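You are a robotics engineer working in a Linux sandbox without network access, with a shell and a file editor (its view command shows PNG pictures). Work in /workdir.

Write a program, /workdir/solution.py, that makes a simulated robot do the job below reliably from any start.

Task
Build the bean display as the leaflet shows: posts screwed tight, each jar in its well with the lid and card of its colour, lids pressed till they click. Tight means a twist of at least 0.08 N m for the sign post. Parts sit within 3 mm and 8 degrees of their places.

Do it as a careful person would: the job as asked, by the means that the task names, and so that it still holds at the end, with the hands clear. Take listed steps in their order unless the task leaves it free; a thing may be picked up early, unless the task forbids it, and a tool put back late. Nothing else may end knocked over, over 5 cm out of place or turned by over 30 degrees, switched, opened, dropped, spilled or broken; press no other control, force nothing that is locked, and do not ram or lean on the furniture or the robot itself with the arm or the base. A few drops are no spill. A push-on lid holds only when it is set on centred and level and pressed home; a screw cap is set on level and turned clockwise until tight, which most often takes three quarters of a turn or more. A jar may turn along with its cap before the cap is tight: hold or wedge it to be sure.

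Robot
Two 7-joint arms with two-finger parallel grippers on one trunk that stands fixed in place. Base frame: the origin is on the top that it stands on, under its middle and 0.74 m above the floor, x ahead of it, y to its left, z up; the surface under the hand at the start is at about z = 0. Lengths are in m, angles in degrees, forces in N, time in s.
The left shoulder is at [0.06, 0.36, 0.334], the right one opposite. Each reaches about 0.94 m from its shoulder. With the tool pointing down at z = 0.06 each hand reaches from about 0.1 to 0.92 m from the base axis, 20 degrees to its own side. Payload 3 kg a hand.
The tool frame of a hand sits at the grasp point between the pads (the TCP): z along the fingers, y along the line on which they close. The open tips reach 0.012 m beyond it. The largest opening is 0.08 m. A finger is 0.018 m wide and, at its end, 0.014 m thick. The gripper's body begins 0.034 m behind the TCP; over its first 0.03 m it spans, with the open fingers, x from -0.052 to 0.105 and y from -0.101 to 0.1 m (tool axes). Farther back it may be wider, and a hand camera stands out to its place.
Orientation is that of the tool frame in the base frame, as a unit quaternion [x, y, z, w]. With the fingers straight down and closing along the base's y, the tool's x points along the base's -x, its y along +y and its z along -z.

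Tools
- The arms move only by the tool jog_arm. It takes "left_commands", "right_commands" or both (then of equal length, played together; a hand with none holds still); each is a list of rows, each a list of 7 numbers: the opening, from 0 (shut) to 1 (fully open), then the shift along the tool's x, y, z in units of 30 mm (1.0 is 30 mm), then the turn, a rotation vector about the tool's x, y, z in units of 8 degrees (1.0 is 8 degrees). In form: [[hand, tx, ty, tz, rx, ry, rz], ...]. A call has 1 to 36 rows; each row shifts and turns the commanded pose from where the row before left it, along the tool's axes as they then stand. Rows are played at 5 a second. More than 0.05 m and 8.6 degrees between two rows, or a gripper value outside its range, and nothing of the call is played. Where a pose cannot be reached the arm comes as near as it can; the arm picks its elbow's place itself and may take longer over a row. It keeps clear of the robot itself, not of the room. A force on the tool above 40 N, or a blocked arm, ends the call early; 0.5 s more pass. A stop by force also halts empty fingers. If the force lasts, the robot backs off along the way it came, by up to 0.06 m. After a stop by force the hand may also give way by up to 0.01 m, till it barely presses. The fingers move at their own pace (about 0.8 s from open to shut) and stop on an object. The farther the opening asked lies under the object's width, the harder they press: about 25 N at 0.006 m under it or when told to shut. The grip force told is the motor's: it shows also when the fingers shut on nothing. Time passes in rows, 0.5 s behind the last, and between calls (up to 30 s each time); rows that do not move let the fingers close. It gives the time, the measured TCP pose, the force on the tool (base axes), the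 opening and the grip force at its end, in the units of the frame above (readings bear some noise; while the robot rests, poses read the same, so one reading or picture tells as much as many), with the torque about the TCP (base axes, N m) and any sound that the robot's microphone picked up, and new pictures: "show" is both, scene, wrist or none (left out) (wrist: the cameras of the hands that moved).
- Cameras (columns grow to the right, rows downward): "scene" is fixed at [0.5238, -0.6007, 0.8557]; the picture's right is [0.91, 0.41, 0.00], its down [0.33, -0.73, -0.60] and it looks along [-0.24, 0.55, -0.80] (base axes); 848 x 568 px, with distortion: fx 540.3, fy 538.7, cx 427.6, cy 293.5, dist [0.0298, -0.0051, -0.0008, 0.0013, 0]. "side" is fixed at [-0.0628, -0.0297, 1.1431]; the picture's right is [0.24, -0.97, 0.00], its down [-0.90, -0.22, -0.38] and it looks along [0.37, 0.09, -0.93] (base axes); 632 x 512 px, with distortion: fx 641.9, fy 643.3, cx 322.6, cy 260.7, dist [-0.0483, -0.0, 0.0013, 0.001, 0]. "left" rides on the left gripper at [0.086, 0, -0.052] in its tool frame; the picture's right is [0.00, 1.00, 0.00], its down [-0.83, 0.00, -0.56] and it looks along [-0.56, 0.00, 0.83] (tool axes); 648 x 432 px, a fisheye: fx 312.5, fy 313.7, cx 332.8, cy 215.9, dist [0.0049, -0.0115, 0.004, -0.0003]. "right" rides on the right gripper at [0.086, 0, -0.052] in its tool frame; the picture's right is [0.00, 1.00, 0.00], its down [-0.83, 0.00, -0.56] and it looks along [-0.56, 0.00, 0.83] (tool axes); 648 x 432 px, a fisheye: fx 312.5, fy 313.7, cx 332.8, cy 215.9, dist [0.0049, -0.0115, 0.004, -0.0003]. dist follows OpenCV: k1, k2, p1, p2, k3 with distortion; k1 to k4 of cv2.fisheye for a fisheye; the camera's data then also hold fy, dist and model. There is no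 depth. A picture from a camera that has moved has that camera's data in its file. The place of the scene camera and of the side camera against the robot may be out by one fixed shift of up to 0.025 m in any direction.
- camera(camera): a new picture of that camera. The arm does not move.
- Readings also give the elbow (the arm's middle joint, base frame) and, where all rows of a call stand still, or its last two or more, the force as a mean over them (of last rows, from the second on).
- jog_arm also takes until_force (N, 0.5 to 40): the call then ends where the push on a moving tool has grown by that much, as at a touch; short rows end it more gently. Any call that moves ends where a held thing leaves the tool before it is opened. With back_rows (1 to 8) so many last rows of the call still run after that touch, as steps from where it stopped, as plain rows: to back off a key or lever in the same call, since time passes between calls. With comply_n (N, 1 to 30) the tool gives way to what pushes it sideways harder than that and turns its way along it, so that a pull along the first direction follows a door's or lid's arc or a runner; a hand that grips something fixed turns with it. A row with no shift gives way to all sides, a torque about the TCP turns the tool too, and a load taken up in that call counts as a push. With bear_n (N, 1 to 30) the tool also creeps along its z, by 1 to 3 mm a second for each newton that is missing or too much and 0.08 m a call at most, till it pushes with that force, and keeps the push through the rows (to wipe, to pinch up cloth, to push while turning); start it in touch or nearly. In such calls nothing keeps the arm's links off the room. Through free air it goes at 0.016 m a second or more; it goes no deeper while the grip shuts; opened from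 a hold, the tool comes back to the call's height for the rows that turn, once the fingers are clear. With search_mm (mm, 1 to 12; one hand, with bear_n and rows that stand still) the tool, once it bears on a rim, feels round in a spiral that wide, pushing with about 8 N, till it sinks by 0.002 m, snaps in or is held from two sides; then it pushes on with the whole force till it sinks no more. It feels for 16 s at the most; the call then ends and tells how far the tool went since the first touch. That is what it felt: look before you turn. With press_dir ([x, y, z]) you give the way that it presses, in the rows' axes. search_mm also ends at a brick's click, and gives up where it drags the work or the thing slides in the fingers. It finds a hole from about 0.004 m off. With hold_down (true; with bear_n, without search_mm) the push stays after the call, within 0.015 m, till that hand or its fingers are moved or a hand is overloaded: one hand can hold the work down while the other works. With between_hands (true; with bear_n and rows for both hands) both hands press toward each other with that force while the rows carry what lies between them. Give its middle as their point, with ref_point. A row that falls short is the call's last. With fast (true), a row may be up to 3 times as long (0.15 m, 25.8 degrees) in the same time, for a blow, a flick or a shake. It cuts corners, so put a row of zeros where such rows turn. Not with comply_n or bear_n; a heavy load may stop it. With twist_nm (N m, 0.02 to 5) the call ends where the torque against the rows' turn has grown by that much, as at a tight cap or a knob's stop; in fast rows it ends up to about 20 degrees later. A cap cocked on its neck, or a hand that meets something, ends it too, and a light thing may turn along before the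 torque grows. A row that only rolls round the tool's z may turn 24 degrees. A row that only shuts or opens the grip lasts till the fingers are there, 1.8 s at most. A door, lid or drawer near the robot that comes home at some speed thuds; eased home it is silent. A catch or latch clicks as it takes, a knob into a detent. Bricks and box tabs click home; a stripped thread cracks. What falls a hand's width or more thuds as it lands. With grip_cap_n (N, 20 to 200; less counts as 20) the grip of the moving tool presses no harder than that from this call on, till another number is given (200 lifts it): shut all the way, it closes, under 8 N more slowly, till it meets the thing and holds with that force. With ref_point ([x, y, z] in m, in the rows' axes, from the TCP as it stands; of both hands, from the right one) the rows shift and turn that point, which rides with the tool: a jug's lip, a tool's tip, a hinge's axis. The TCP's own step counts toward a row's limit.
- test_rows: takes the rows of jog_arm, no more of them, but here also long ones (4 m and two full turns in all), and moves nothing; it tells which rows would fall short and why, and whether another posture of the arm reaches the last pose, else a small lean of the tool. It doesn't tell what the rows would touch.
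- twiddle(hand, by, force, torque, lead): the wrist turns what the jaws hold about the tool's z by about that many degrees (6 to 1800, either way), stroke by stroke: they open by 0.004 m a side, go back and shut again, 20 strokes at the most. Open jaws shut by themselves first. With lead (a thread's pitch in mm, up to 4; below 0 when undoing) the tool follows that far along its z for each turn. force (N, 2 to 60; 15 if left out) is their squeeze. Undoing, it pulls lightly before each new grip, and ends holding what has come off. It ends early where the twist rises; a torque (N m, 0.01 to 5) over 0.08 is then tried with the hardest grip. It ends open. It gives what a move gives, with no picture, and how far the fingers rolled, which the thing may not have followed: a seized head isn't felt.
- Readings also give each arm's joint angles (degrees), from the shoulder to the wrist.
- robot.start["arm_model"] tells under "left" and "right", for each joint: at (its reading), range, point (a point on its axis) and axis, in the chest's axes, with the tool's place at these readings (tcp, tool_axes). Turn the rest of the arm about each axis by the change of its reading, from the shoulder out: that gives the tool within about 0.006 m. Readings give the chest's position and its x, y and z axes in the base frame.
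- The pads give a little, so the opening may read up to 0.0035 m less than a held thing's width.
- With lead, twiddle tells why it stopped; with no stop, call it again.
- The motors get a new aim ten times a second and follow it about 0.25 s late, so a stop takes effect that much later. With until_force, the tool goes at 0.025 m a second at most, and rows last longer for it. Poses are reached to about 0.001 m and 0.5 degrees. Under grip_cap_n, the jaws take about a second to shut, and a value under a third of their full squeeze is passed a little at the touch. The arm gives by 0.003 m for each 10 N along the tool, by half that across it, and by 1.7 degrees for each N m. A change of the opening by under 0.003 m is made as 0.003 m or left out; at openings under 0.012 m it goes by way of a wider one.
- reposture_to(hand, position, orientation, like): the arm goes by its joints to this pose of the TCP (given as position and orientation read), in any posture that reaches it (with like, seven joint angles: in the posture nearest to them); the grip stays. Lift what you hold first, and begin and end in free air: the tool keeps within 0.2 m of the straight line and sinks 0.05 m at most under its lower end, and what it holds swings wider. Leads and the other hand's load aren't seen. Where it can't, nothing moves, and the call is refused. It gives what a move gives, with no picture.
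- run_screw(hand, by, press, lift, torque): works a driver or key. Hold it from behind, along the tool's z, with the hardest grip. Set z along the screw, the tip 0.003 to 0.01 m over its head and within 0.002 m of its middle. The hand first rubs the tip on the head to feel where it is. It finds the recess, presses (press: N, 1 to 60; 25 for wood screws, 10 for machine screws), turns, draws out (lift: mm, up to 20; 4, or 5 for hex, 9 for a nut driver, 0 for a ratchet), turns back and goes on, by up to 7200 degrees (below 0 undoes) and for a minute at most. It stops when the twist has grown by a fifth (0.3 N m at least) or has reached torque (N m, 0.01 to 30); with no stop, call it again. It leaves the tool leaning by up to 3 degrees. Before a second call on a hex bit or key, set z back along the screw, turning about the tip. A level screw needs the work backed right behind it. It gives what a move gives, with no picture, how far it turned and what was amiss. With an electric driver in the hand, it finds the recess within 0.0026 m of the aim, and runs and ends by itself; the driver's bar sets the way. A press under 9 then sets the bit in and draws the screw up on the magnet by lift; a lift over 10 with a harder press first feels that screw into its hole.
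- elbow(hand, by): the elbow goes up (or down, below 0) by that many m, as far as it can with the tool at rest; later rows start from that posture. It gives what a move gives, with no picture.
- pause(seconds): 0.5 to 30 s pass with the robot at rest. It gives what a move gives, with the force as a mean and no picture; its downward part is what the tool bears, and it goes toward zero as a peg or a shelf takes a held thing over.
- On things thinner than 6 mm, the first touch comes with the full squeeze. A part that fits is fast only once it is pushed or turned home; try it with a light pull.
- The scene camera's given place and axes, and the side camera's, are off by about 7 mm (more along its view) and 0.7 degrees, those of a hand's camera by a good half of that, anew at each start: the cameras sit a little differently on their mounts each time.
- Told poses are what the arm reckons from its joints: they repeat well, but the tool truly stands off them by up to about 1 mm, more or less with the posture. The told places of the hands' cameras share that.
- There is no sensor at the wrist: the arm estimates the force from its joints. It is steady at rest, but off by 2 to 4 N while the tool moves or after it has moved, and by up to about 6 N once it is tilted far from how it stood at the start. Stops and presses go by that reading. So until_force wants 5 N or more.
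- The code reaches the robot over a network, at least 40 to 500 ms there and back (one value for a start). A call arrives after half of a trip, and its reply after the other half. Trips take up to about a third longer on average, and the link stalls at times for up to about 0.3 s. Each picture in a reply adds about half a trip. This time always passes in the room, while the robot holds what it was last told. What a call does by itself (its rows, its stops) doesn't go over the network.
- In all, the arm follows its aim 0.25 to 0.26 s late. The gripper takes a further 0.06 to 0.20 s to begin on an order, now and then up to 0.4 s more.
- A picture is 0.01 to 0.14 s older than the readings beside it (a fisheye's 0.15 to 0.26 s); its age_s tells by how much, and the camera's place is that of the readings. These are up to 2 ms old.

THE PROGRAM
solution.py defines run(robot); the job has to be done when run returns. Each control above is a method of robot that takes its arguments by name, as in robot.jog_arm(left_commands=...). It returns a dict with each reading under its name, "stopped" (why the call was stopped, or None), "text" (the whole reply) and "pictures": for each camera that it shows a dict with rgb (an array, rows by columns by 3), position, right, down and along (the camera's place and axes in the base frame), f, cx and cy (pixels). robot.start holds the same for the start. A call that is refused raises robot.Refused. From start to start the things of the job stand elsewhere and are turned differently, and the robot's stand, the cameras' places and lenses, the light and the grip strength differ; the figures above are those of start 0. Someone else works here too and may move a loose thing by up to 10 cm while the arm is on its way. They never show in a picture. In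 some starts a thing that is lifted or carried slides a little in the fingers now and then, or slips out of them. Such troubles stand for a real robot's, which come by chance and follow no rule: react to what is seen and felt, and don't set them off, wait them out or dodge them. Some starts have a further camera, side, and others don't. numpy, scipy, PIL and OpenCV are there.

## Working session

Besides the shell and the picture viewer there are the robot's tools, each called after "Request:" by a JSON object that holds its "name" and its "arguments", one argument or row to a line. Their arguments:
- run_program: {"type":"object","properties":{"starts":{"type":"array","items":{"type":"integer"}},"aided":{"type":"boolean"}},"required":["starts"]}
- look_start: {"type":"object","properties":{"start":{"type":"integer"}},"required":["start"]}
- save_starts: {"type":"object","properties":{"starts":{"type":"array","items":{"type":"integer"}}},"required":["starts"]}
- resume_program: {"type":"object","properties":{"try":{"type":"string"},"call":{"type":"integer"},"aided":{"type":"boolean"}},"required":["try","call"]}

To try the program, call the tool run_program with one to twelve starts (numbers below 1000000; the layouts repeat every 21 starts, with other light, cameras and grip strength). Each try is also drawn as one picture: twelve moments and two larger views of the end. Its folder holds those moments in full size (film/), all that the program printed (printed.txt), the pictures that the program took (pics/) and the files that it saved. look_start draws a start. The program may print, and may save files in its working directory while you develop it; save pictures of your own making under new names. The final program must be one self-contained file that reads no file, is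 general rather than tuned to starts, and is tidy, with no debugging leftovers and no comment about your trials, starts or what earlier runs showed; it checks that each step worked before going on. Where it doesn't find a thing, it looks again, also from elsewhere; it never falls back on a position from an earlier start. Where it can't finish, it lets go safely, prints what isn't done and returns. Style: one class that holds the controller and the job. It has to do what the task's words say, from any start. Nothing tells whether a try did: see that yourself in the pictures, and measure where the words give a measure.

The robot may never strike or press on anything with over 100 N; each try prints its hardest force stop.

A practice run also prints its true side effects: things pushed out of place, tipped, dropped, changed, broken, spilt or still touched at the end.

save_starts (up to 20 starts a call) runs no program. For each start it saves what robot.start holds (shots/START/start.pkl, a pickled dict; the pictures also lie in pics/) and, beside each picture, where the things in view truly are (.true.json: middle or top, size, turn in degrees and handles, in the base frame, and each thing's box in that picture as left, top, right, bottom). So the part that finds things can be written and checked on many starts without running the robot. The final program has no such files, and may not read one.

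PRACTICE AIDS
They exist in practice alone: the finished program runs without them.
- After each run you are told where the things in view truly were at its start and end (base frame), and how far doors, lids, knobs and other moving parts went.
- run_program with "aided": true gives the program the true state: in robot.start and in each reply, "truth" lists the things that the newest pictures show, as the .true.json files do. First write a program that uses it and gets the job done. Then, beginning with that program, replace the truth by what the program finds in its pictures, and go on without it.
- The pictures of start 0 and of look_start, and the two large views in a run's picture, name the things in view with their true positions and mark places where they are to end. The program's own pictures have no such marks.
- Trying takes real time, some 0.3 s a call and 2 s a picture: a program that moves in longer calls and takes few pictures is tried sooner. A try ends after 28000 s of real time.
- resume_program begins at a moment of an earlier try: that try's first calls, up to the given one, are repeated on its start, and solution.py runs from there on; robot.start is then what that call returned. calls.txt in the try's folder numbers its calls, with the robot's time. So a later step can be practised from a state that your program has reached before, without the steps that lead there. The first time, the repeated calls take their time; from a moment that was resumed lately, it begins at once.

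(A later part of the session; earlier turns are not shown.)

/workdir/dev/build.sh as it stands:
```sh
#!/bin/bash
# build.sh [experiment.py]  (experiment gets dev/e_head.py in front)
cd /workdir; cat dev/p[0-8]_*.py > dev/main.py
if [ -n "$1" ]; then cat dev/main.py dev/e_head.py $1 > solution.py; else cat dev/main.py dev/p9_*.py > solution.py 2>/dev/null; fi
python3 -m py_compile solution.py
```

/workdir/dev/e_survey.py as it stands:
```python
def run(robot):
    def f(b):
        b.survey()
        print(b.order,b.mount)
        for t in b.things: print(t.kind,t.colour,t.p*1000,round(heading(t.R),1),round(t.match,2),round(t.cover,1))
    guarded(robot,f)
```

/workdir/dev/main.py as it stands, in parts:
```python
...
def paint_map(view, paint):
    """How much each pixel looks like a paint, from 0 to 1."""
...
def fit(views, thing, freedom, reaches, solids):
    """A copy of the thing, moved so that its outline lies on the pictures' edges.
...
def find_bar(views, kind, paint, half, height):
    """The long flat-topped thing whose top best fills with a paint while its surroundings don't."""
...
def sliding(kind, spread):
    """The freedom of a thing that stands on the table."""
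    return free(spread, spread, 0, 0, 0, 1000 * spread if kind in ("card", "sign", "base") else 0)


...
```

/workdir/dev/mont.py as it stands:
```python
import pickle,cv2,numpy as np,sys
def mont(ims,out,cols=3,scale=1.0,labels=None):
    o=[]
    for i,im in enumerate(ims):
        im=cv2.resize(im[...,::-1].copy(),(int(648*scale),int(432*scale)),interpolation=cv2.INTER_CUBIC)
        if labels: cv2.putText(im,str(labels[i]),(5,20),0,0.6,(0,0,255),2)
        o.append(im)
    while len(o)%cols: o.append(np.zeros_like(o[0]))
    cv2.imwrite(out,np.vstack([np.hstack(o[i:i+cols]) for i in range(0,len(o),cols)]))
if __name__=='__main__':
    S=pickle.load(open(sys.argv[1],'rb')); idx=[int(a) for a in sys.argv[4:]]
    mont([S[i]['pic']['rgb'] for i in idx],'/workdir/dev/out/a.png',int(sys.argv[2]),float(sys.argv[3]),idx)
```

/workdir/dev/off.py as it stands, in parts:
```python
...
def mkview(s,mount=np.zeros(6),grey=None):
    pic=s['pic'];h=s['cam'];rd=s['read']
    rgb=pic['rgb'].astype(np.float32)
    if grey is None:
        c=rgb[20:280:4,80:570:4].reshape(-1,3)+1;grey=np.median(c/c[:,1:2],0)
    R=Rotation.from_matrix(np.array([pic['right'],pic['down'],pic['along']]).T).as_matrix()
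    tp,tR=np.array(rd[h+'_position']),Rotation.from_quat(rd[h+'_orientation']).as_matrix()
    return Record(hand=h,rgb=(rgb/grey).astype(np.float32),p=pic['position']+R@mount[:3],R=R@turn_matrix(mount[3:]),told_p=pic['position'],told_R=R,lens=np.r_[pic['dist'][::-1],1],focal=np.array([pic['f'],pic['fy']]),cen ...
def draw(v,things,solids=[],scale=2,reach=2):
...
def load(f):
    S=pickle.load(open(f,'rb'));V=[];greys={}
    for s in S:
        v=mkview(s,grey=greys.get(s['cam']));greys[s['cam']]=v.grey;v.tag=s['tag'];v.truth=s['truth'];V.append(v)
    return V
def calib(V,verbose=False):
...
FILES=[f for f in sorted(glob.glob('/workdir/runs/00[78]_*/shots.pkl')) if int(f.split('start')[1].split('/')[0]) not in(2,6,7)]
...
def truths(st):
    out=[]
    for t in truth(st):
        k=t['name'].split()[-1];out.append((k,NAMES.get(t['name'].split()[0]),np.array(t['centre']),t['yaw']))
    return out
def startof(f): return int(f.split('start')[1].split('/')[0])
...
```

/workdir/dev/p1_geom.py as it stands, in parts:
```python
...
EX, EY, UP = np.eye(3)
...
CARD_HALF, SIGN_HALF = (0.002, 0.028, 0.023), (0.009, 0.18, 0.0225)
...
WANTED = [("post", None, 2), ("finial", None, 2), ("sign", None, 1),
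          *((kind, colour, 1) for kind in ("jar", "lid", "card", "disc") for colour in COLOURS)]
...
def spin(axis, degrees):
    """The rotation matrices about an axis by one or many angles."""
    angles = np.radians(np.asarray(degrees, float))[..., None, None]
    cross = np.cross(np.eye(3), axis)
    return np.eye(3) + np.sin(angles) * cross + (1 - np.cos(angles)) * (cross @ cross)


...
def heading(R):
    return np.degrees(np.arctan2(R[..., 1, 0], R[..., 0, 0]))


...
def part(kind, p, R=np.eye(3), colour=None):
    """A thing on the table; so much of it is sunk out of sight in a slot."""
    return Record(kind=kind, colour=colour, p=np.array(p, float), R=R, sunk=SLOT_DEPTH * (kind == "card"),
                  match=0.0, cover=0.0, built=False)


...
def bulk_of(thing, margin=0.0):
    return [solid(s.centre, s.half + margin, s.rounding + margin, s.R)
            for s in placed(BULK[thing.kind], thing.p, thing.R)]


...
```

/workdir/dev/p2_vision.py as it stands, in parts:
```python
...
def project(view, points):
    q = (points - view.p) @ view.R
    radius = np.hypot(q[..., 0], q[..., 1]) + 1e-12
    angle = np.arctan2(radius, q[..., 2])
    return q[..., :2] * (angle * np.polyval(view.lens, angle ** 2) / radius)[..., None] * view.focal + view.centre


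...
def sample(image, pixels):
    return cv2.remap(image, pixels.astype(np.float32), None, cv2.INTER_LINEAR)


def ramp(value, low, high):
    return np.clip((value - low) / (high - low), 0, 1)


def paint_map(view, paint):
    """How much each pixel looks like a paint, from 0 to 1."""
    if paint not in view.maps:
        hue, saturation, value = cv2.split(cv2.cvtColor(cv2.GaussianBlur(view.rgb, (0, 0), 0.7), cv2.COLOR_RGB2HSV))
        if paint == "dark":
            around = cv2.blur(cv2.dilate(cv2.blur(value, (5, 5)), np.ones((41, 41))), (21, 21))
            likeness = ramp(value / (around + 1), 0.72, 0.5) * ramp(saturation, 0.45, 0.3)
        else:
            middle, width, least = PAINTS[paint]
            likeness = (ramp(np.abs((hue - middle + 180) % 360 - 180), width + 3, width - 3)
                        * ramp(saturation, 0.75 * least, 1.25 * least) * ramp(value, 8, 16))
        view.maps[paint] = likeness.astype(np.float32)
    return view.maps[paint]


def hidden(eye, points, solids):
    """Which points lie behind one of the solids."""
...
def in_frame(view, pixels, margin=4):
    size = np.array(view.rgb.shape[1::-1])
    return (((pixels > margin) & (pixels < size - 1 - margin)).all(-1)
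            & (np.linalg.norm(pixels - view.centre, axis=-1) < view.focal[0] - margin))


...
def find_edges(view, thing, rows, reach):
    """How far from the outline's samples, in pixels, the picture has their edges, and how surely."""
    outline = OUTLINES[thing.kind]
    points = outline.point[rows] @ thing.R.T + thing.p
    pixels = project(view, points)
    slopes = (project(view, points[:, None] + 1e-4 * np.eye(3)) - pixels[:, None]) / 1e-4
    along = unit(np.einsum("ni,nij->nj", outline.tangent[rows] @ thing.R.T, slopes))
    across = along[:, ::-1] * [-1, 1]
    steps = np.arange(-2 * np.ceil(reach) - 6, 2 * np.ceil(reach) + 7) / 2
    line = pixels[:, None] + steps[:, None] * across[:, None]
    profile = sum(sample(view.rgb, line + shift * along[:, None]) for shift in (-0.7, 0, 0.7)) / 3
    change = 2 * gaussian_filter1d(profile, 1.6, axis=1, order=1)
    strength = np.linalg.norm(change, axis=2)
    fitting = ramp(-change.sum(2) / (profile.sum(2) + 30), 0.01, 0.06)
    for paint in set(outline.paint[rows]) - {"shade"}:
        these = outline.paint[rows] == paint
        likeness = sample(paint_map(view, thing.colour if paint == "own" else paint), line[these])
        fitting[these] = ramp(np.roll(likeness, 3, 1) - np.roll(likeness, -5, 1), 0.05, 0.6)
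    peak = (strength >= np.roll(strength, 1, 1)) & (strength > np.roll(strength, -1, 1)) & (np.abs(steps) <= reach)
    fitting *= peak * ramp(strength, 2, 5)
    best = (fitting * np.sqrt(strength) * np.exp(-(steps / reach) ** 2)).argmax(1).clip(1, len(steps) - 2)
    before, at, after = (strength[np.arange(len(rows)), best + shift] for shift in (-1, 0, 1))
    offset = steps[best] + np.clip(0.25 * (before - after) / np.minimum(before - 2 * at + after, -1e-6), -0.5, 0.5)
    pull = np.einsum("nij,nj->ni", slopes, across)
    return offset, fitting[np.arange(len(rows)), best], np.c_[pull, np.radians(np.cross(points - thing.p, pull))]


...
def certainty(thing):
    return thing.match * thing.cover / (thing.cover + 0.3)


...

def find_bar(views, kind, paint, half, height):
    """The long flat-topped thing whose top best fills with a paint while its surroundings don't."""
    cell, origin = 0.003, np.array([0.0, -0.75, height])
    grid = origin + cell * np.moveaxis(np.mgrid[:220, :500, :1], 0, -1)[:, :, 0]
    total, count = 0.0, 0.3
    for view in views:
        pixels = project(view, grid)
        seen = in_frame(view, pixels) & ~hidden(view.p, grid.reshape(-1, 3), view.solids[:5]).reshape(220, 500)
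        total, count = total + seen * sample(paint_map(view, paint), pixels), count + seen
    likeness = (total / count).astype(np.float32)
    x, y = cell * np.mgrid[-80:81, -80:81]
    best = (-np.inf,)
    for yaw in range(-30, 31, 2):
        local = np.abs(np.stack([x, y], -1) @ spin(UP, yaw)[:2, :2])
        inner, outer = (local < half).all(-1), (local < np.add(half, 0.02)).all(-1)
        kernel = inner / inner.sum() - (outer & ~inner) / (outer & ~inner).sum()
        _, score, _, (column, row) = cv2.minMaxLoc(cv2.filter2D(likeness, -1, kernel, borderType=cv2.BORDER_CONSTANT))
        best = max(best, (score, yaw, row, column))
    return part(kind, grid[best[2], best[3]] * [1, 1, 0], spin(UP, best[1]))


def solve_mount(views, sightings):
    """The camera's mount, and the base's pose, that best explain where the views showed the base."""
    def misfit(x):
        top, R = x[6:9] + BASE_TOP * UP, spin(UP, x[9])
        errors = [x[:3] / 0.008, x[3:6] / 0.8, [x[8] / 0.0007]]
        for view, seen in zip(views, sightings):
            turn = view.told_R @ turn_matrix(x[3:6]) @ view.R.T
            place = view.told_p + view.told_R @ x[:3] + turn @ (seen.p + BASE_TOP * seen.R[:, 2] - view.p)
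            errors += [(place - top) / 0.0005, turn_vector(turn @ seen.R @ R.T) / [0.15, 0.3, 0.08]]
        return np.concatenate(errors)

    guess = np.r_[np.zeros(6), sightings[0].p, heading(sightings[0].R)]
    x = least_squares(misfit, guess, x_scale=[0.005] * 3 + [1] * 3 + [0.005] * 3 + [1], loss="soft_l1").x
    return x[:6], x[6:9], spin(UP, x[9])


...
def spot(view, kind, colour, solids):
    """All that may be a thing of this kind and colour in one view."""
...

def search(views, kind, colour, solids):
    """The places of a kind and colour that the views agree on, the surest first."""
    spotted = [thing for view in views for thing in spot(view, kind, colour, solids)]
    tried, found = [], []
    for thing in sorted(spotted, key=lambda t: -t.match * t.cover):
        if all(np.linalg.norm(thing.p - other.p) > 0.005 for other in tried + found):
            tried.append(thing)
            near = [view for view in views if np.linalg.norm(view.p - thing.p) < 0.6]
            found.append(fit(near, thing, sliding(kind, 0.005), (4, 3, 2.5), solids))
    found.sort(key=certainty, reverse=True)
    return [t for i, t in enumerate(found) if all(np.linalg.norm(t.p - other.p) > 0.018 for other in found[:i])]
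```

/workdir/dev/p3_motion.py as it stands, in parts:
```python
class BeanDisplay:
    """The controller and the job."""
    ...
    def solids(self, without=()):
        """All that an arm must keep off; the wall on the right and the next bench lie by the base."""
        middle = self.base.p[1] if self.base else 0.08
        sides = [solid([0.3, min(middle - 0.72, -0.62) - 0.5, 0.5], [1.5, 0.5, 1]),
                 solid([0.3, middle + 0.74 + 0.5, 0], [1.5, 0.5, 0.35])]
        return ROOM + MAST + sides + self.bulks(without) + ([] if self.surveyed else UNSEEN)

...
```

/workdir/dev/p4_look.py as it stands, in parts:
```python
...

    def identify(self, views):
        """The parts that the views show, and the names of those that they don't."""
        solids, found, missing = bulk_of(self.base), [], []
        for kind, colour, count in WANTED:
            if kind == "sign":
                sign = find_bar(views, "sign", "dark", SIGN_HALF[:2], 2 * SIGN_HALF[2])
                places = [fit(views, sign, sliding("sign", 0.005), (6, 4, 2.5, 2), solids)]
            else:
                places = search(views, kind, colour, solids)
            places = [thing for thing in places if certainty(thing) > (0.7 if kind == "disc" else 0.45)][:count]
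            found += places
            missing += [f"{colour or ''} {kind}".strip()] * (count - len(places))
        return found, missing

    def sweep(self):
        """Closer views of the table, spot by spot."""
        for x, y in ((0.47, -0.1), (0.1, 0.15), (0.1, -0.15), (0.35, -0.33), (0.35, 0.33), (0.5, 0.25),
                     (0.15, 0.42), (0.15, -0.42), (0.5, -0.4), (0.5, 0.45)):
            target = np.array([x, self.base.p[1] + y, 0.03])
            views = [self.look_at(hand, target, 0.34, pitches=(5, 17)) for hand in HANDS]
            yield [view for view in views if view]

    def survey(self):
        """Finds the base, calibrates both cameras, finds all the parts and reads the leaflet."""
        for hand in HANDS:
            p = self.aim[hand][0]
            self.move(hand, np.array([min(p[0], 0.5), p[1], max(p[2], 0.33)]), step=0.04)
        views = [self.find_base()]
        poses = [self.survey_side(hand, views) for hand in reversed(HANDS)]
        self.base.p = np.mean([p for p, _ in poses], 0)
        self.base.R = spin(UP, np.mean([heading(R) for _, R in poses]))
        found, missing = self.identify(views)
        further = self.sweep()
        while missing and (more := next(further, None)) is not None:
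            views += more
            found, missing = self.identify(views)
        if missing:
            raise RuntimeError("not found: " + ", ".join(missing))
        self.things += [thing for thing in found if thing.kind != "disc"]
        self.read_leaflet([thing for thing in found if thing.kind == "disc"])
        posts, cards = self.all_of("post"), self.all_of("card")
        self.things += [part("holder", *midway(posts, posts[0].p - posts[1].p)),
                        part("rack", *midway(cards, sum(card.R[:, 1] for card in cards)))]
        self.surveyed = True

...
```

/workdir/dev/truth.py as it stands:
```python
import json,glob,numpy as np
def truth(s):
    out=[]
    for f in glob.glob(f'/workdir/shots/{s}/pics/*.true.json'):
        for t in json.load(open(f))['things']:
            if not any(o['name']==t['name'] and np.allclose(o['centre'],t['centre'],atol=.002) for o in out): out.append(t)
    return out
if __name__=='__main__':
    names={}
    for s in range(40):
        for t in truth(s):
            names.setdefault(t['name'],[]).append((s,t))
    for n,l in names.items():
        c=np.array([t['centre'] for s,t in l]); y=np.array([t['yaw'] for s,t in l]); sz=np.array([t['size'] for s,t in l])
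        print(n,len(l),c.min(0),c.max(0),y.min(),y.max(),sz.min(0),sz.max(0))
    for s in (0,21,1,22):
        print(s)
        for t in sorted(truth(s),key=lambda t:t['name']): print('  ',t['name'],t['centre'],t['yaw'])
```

Request:
{"name": "run_program", "arguments": {
  "starts": [2,11]
}}

```text
start 2: the program ran to its end; ended at 105 s after 56 calls; force stops 0; side effects: none; picture: runs/009_start2/film.png
truly, at the start (base frame, m): house blend jar middle [0.51, 0.16, 0.031], turned 0.0 degrees; house blend card middle [0.299, -0.505, 0.028], turned -75.0 degrees; highland coffee jar middle [0.063, 0.108, 0.031], turned 153.0 degrees; highland coffee card middle [0.278, -0.428, 0.028], turned -75.0 degrees; filter coffee jar middle [0.413, 0.147, 0.031], turned -180.0 degrees; filter coffee card middle [0.353, -0.49, 0.028], turned -75.0 degrees; valley coffee jar middle [0.148, 0.074, 0.031], turned -145.0 degrees; valley coffee card middle [0.332, -0.413, 0.028], turned -75.0 degrees; brass finial middle [0.425, 0.046, 0.013], turned 9.0 degrees; brass finial middle [0.419, -0.267, 0.013], turned -172.0 degrees; header sign middle [0.368, -0.161, 0.023], turned -91.0 degrees; jar lid middle [0.14, -0.529, 0.008], turned -155.0 degrees; jar lid middle [0.44, -0.097, 0.008], turned -94.0 degrees; jar lid middle [0.458, -0.419, 0.008], turned 8.0 degrees; jar lid middle [0.463, -0.505, 0.008], turned -5.0 degrees; sign post middle [0.314, 0.158, 0.09], turned -89.0 degrees
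truly, at the end (base frame, m): house blend jar middle [0.51, 0.16, 0.031], turned 0.0 degrees; house blend card middle [0.299, -0.505, 0.028], turned -75.0 degrees; highland coffee jar middle [0.063, 0.108, 0.031], turned 153.0 degrees; highland coffee card middle [0.278, -0.428, 0.028], turned -75.0 degrees; filter coffee jar middle [0.413, 0.147, 0.031], turned -180.0 degrees; filter coffee card middle [0.353, -0.49, 0.028], turned -75.0 degrees; valley coffee jar middle [0.148, 0.074, 0.031], turned -145.0 degrees; valley coffee card middle [0.332, -0.413, 0.028], turned -75.0 degrees; brass finial middle [0.425, 0.046, 0.013], turned 9.0 degrees; brass finial middle [0.419, -0.267, 0.013], turned -172.0 degrees; header sign middle [0.368, -0.161, 0.023], turned -91.0 degrees; jar lid middle [0.14, -0.529, 0.008], turned -155.0 degrees; jar lid middle [0.44, -0.097, 0.008], turned -94.0 degrees; jar lid middle [0.458, -0.419, 0.008], turned 8.0 degrees; jar lid middle [0.463, -0.505, 0.008], turned -5.0 degrees; sign post middle [0.314, 0.158, 0.09], turned -89.0 degrees
19 pics; cpu 23

start 11: the program ran to its end; ended at 417 s after 111 calls; force stops 0; side effects: none; picture: runs/009_start11/film.png
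truly, at the start (base frame, m): house blend jar middle [0.284, 0.401, 0.031], turned -98.0 degrees; house blend card middle [0.277, -0.24, 0.028], turned -97.0 degrees; highland coffee jar middle [0.207, 0.406, 0.031], turned -177.0 degrees; highland coffee card middle [0.286, -0.161, 0.028], turned -97.0 degrees; filter coffee jar middle [0.086, 0.145, 0.031], turned 151.0 degrees; filter coffee card middle [0.333, -0.246, 0.028], turned -97.0 degrees; valley coffee jar middle [0.268, 0.524, 0.031], turned -14.0 degrees; valley coffee card middle [0.342, -0.167, 0.028], turned -97.0 degrees; brass finial middle [0.403, 0.22, 0.013], turned -116.0 degrees; brass finial middle [0.151, 0.226, 0.013], turned 157.0 degrees; header sign middle [0.348, 0.112, 0.023], turned -89.0 degrees; jar lid middle [0.436, -0.317, 0.008], turned 51.0 degrees; jar lid middle [0.404, 0.077, 0.008], turned -84.0 degrees; jar lid middle [0.141, -0.132, 0.008], turned -142.0 degrees; jar lid middle [0.406, -0.019, 0.008], turned 96.0 degrees; sign post middle [0.385, 0.461, 0.09], turned -77.0 degrees
truly, at the end (base frame, m): house blend jar middle [0.284, 0.401, 0.031], turned -98.0 degrees; house blend card middle [0.277, -0.24, 0.028], turned -97.0 degrees; highland coffee jar middle [0.207, 0.406, 0.031], turned -177.0 degrees; highland coffee card middle [0.286, -0.161, 0.028], turned -97.0 degrees; filter coffee jar middle [0.086, 0.145, 0.031], turned 151.0 degrees; filter coffee card middle [0.333, -0.246, 0.028], turned -97.0 degrees; valley coffee jar middle [0.268, 0.524, 0.031], turned -14.0 degrees; valley coffee card middle [0.342, -0.167, 0.028], turned -97.0 degrees; brass finial middle [0.403, 0.22, 0.013], turned -116.0 degrees; brass finial middle [0.151, 0.226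, 0.013], turned 157.0 degrees; header sign middle [0.348, 0.112, 0.023], turned -89.0 degrees; jar lid middle [0.436, -0.317, 0.008], turned 51.0 degrees; jar lid middle [0.404, 0.077, 0.008], turned -84.0 degrees; jar lid middle [0.141, -0.132, 0.008], turned -142.0 degrees; jar lid middle [0.406, -0.019, 0.008], turned 96.0 degrees; sign post middle [0.385, 0.461, 0.09], turned -77.0 degrees
RuntimeError: not found: sign
32 pics; cpu 274
```

```bash
cd /workdir; cat runs/009_start2/log.txt; cat >> dev/off.py <<'E'
def data(run):
    D=pickle.load(open(f'/workdir/runs/{run}/data.pkl','rb'));V=[]
    for s in D['shots']:
        s['pic']['rgb']=cv2.imdecode(s['pic']['rgb'],1)
        v=mkview(s,D['mount'][s['cam']],D['grey'][s['cam']]);v.tag=s['tag'];v.truth=s['truth'];v.read=s['read'];v.things=pickle.loads(s['things']);v.held={h:None if i is None else v.things[i] for h,i in s['held'].items()};V.append(v)
    return D,V
E
cat > dev/t.py <<'E'
from off import *
D,V=data('009_start11');V=V[:19];b=D['things'][0]
t0=time.time();sg=find_bar(V,'sign','dark',SIGN_HALF[:2],.045);print(sg.p,heading(sg.R),time.time()-t0)
sg=fit(V,sg,sliding('sign',.005),(6,4,2.5,2),bulk_of(b));print(sg)
mont([draw(V[i],[sg]) for i in(0,1,2)]+[np.dstack([(paint_map(V[i],'dark')*255).astype(np.uint8)]*3) for i in(0,1,2)],'dev/out/a.png',3,.9)
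E
python3 dev/t.py
```

```text
['red', 'green', 'blue', 'yellow'] {'left': array([ 0.  ,  0.  , -0.01,  0.1 ,  0.08, -0.13]), 'right': array([-0.  ,  0.  ,  0.  , -0.11,  0.09, -0.28])}
base None [ 254.5  -170.77    0.34] -0.0 0.0 0.0
post None [314.37 158.07  18.  ] 0.0 0.79 6.8
post None [315.06  97.74  18.  ] 0.0 0.72 8.5
finial None [424.77  44.96   0.  ] 0.0 0.95 10.5
finial None [ 418.46 -268.64    0.  ] 0.0 0.92 14.8
sign None [ 367.23 -161.69    0.  ] -1.3 0.75 15.0
jar red [508.94 157.75   0.  ] 0.0 0.87 6.4
jar green [ 63.54 108.42   0.  ] 0.0 0.63 8.7
jar blue [412.17 145.53   0.  ] 0.0 0.9 6.2
jar yellow [148.35  73.72   0.  ] 0.0 0.86 7.6
lid red [ 139.05 -529.61    0.  ] 0.0 0.96 5.1
lid green [439.65 -98.38   0.  ] 0.0 0.94 14.9
lid blue [ 456.65 -419.85    0.  ] 0.0 0.93 6.0
lid yellow [ 462.16 -506.09    0.  ] 0.0 0.93 6.6
card red [ 297.67 -504.93    5.  ] 14.9 0.82 7.6
card green [ 277.02 -427.81    5.  ] 15.0 0.9 10.7
card blue [ 351.39 -490.65    5.  ] 14.4 0.86 8.4
card yellow [ 330.76 -413.62    5.  ] 14.8 0.87 12.0
leaflet None [ 486.02 -146.35    0.  ] -1.5 0.0 0.0
holder None [314.72 127.9    0.  ] 0.7 0.0 0.0
rack None [ 314.21 -459.25    0.  ] 14.8 0.0 0.0
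[0.33 0.11 0.  ] 0.0 2.696714162826538
namespace(kind='sign', colour=None, p=array([0.33, 0.11, 0.  ]), R=array([[ 1.,  0.,  0.],
       [-0.,  1.,  0.],
       [ 0.,  0.,  1.]]), sunk=0.0, match=np.float64(0.15854912506955937), cover=13.456896551724137, built=False, doubt=array([0.  , 0.  , 0.  , 0.  , 0.  , 0.06]))
```

View /workdir/dev/out/a.png

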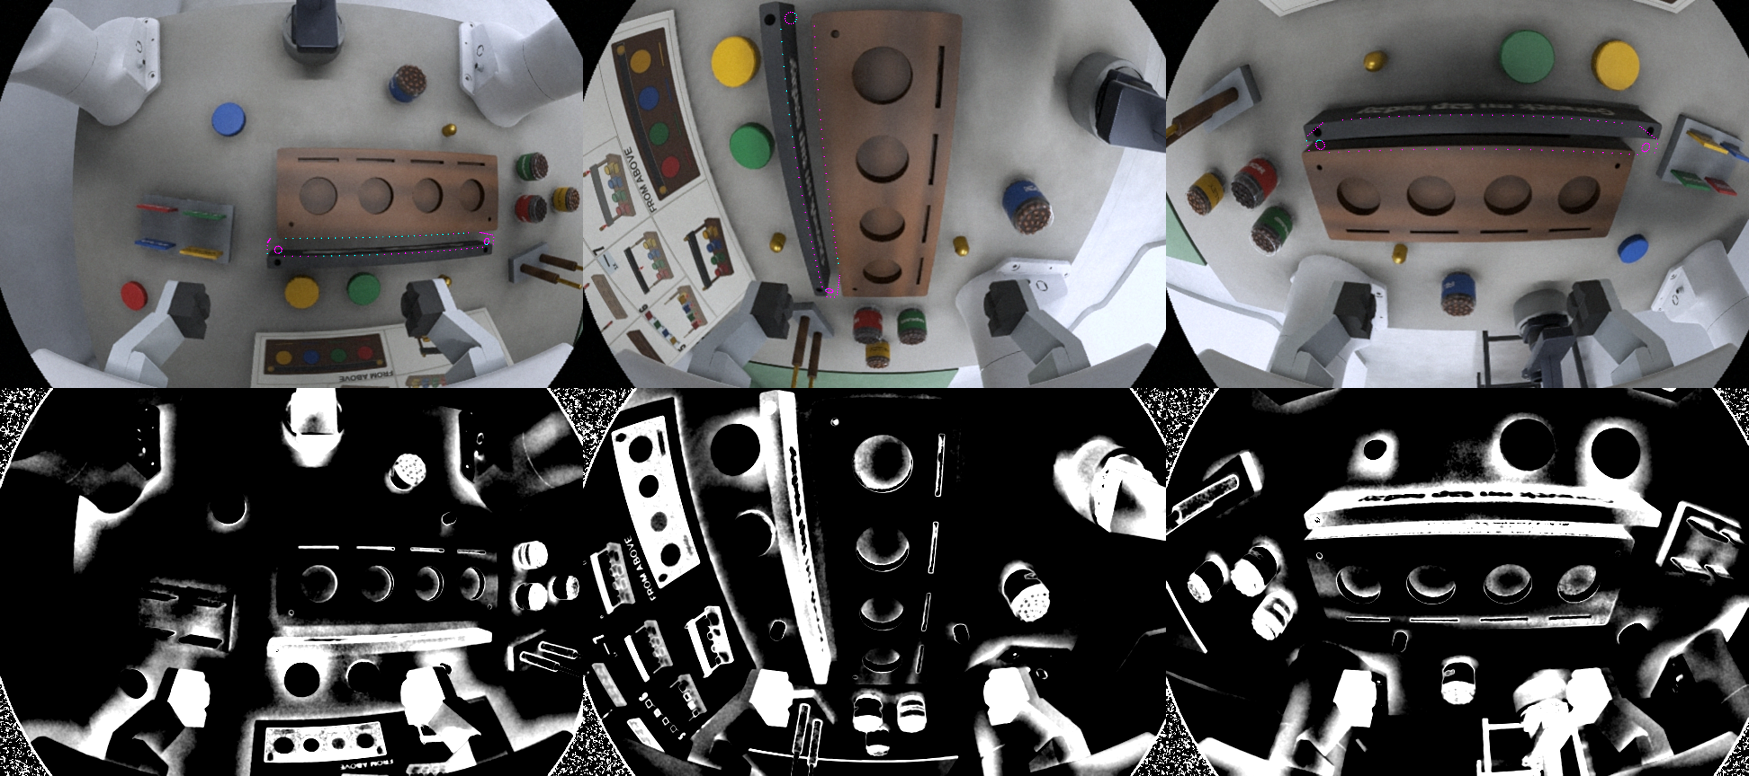

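```bash
cd /workdir && python3 - <<'E'
s=open('dev/p2_vision.py').read()
old=s[s.index("        hue, saturation, value = cv2.split"):s.index("        else:\n            middle, width, least")]
new='''        if not view.maps:
            view.maps["hsv"] = cv2.split(cv2.cvtColor(cv2.GaussianBlur(view.rgb, (0, 0), 0.7), cv2.COLOR_RGB2HSV))
        hue, saturation, value = view.maps["hsv"]
        if paint == "dark":
            around = cv2.medianBlur(np.minimum(value[::4, ::4], 255).astype(np.uint8), 51)
            likeness = ramp(value / (cv2.resize(around, value.shape[::-1]) + 1.0), 0.85, 0.4) * ramp(saturation, 0.42, 0.3)
'''
s=s.replace(old,new)
s=s.replace('''    fitting = ramp(-change.sum(2) / (profile.sum(2) + 30), 0.01, 0.06)
''','''    brightening = change.sum(2) / (profile.sum(2) + 30)
    fitting = ramp(-brightening, 0.01, 0.06)
''')
s=s.replace('''        fitting[these] = ramp(np.roll(likeness, 3, 1) - np.roll(likeness, -5, 1), 0.05, 0.6)
''','''        inside, outside = np.roll(likeness, 3, 1), np.roll(likeness, -5, 1)
        fitting[these] = (ramp(inside, 0.1, 0.4) * ramp(brightening[these], 0.01, 0.06) if paint == "dark"
                          else ramp(inside - outside, 0.05, 0.6))
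''')
old=s[s.index("def find_bar"):s.index("def solve_mount")]
new='''def find_bar(views, kind, paint, half, height):
    """The long flat-topped thing whose top best fills with a paint while its surroundings don't."""
    cell = 0.004
    grid = [0.0, -0.75, height] + cell * np.moveaxis(np.mgrid[:165, :375, :1], 0, -1)[:, :, 0]
    total, count = 0.0, 0.3
    for view in views:
        pixels = project(view, grid)
        seen = in_frame(view, pixels)
        seen[seen] = ~hidden(view.p, grid[seen], view.solids[:5])
        total, count = total + seen * sample(paint_map(view, paint), pixels), count + seen
    likeness = (total / count).astype(np.float32)
    offsets = cell * np.moveaxis(np.mgrid[-55:56, -55:56], 0, -1)
    best = (-np.inf,)
    for yaw in range(-40, 41, 2):
        local = np.abs(offsets @ spin(UP, yaw)[:2, :2])
        inner, outer = (local < half).all(-1), (local < np.add(half, 0.02)).all(-1)
        kernel = inner / inner.sum() - (outer & ~inner) / (outer & ~inner).sum()
        _, score, _, (column, row) = cv2.minMaxLoc(cv2.filter2D(likeness, -1, kernel, borderType=cv2.BORDER_CONSTANT))
        best = max(best, (score, yaw, row, column))
    return part(kind, grid[best[2], best[3]] * [1, 1, 0], spin(UP, best[1]))


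'''
s=s.replace(old,new)
old=s[s.index("def search("):]
new='''def search(views, kind, colour, solids):
    """The places of a kind and colour that the views agree on, the surest first."""
    if kind == "sign":
        rough = find_bar(views, "sign", "dark", SIGN_HALF[:2], 2 * SIGN_HALF[2])
        spotted = [part("sign", rough.p + shift * rough.R[:, 0], rough.R) for shift in (0, 0.009, -0.009, 0.018, -0.018)]
    else:
        spotted = [thing for view in views for thing in spot(view, kind, colour, solids)]
    tried, found = [], []
    for thing in sorted(spotted, key=certainty, reverse=True):
        if all(np.linalg.norm(thing.p - other.p) > 0.005 for other in tried + found) and len(found) < 8:
            tried.append(thing)
            near = sorted(views, key=lambda view: np.linalg.norm(view.p - thing.p))[:12]
            near = [view for view in near if np.linalg.norm(view.p - thing.p) < 0.6] or near
            found.append(fit(near, thing, sliding(kind, 0.005), (5, 3, 2.5), solids))
    found.sort(key=certainty, reverse=True)
    return [t for i, t in enumerate(found) if all(np.linalg.norm(t.p - other.p) > 0.018 for other in found[:i])]
'''
s=s.replace(old,new)
open('dev/p2_vision.py','w').write(s)
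s=open('dev/p4_look.py').read()
old=s[s.index("    def identify("):s.index("    def sweep(")]
new='''    def identify(self, views, wanted, found):
        """Adds the wanted parts that the views show to those found, and returns those still wanted."""
        missing = []
        for kind, colour, count in wanted:
            places = [thing for thing in search(views, kind, colour, bulk_of(self.base))
                      if certainty(thing) > (0.7 if kind == "disc" else 0.45)]
            if len(places) < count:
                missing.append((kind, colour, count))
            else:
                found += places[:count]
        return missing

'''
s=s.replace(old,new)
old=s[s.index("        found, missing = self.identify(views)\n        further"):s.index("        self.things += [thing for thing in found if")]
new='''        found, further = [], self.sweep()
        missing = self.identify(views, WANTED, found)
        while missing and (more := next(further, None)) is not None:
            views += more
            missing = self.identify(views, missing, found)
        if missing:
            raise RuntimeError("not found: " + ", ".join(f"{colour or 'a'} {kind}" for kind, colour, _ in missing))
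'''
s=s.replace(old,new)
open('dev/p4_look.py','w').write(s)
E
dev/build.sh dev/e_survey.py; cat > dev/t.py <<'E'
from off import *
def go(V,b,st):
    t0=time.time();r=find_bar(V,'sign','dark',SIGN_HALF[:2],.045);F=search(V,'sign',None,bulk_of(b));c=[x for x in truths(st) if x[0]=='sign'][0]
    print(st,'rough',(r.p[:2]-c[2][:2])*1000,[round(float(certainty(t)),2) for t in F],(F[0].p[:2]-c[2][:2])*1000,round(heading(F[0].R)-c[3]-90,1),round(time.time()-t0,1))
for r in('009_start11','009_start2'):
    D,V=data(r);go(V[:19],D['things'][0],startof(r))
for f in FILES:
    V=load(f);go(V,calib(V),startof(f))
import cProfile,pstats
b=BeanDisplay(Record(start=pickle.load(open('shots/2/start.pkl','rb'))));b.base=calib(V)
cProfile.run('b.identify(V,WANTED,[])','/tmp/prof');pstats.Stats('/tmp/prof').sort_stats('tottime').print_stats(7)
E
python3 dev/t.py | grep -v '^$'
```

```text
11 rough [-16.   2.] [0.52] [-1.29 -0.17] -1.0 2.3
2 rough [-4. -1.] [0.78, 0.19] [-0.84 -0.73] -0.3 2.0
0 rough [0. 1.] [0.82, 0.21] [1.26 0.05] 0.2 2.1
15 rough [-17.  -6.] [0.89, 0.41] [ 0.19 -0.68] -0.5 2.1
1 rough [-23.   6.] [0.75, 0.3] [-0.03 -0.52] 0.4 2.0
10 rough [-5.  2.] [0.89, 0.26] [1.09 0.96] -0.5 1.9
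3 rough [334. 417.] [0.22, 0.22] [353.32 418.98] 0.4 1.8
4 rough [-2.  0.] [0.9, 0.28] [0.84 0.2 ] 0.0 1.9
5 rough [-18.  -8.] [0.84, 0.34] [0.36 0.5 ] 0.2 2.0
8 rough [-18.  -5.] [0.84] [ 0.09 -0.19] -0.3 2.0
9 rough [ 330. -460.] [0.19, 0.17] [ 355.85 -467.73] -7.1 1.9
Sat Jan  2 03:48:43 2027    /tmp/prof
         4220354 function calls in 9.568 seconds
   Ordered by: internal time
   List reduced from 182 to 7 due to restriction <7>
   ncalls  tottime  percall  cumtime  percall filename:lineno(function)
   150264    1.908    0.000    1.908    0.000 {method 'reduce' of 'numpy.ufunc' objects}
     6644    0.916    0.000    4.272    0.001 /workdir/dev/main.py:482(find_edges)
     7733    0.802    0.000    2.147    0.000 /workdir/dev/main.py:439(hidden)
     1265    0.434    0.000    8.060    0.006 /workdir/dev/main.py:512(fit)
    21021    0.379    0.000    0.640    0.000 /workdir/dev/main.py:397(project)
    27169    0.327    0.000    0.327    0.000 {remap}
     7715    0.301    0.000    2.690    0.000 /workdir/dev/main.py:472(showing)
```

```bash
cd /workdir && python3 - <<'E'
s=open('dev/p2_vision.py').read()
s=s.replace("    total, count = 0.0, 0.3\n","    total, count = np.log(0.1), 1.0\n")
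s=s.replace("total, count = total + seen * sample(paint_map(view, paint), pixels), count + seen\n    likeness = (total / count).astype(np.float32)","total, count = total + seen * np.log(0.1 + sample(paint_map(view, paint), pixels)), count + seen\n    likeness = np.exp(total / count).astype(np.float32)")
s=s.replace("kernel = inner / inner.sum() - (outer & ~inner)","kernel = inner / inner.sum() - 0.5 * (outer & ~inner)")
s=s.replace("        seen = in_frame(view, pixels)\n","        seen = in_frame(view, pixels) & (np.linalg.norm(grid - view.p, axis=-1) < 0.6)\n")
open('dev/p2_vision.py','w').write(s)
E
dev/build.sh dev/e_survey.py; sed -i '/cProfile/,$d' dev/t.py; cat >> dev/t.py <<'E'
D,V=data('009_start11');V=V[:19];sg=search(V,'sign',None,bulk_of(D['things'][0]))[0]
mont([draw(V[i],[sg],bulk_of(D['things'][0])) for i in(1,2,3,12)],'dev/out/a.png',2,1.3)
E
python3 dev/t.py
```

```text
11 rough [-12.   2.] [0.77, 0.27] [-0.    0.12] -0.4 2.1
2 rough [ 0. -1.] [0.78] [-0.83 -0.74] -0.3 1.9
0 rough [0. 1.] [0.82, 0.21] [1.26 0.05] 0.2 2.0
15 rough [-9.  2.] [0.89] [ 0.19 -0.67] -0.5 2.0
1 rough [-7. -2.] [0.75, 0.3] [-0.06 -0.54] 0.4 1.8
10 rough [-1.  2.] [0.89, 0.26] [1.11 0.96] -0.5 1.9
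3 rough [-2.  1.] [0.85, 0.22] [ 0.25 -0.25] 0.1 1.9
4 rough [-2.  0.] [0.9, 0.28] [0.84 0.2 ] 0.0 1.6
5 rough [-2. -0.] [0.84] [0.35 0.52] 0.2 1.8
8 rough [-10.   3.] [0.84] [ 0.09 -0.19] -0.3 1.9
9 rough [-2. -0.] [0.89] [0.24 0.32] -0.1 1.9
```

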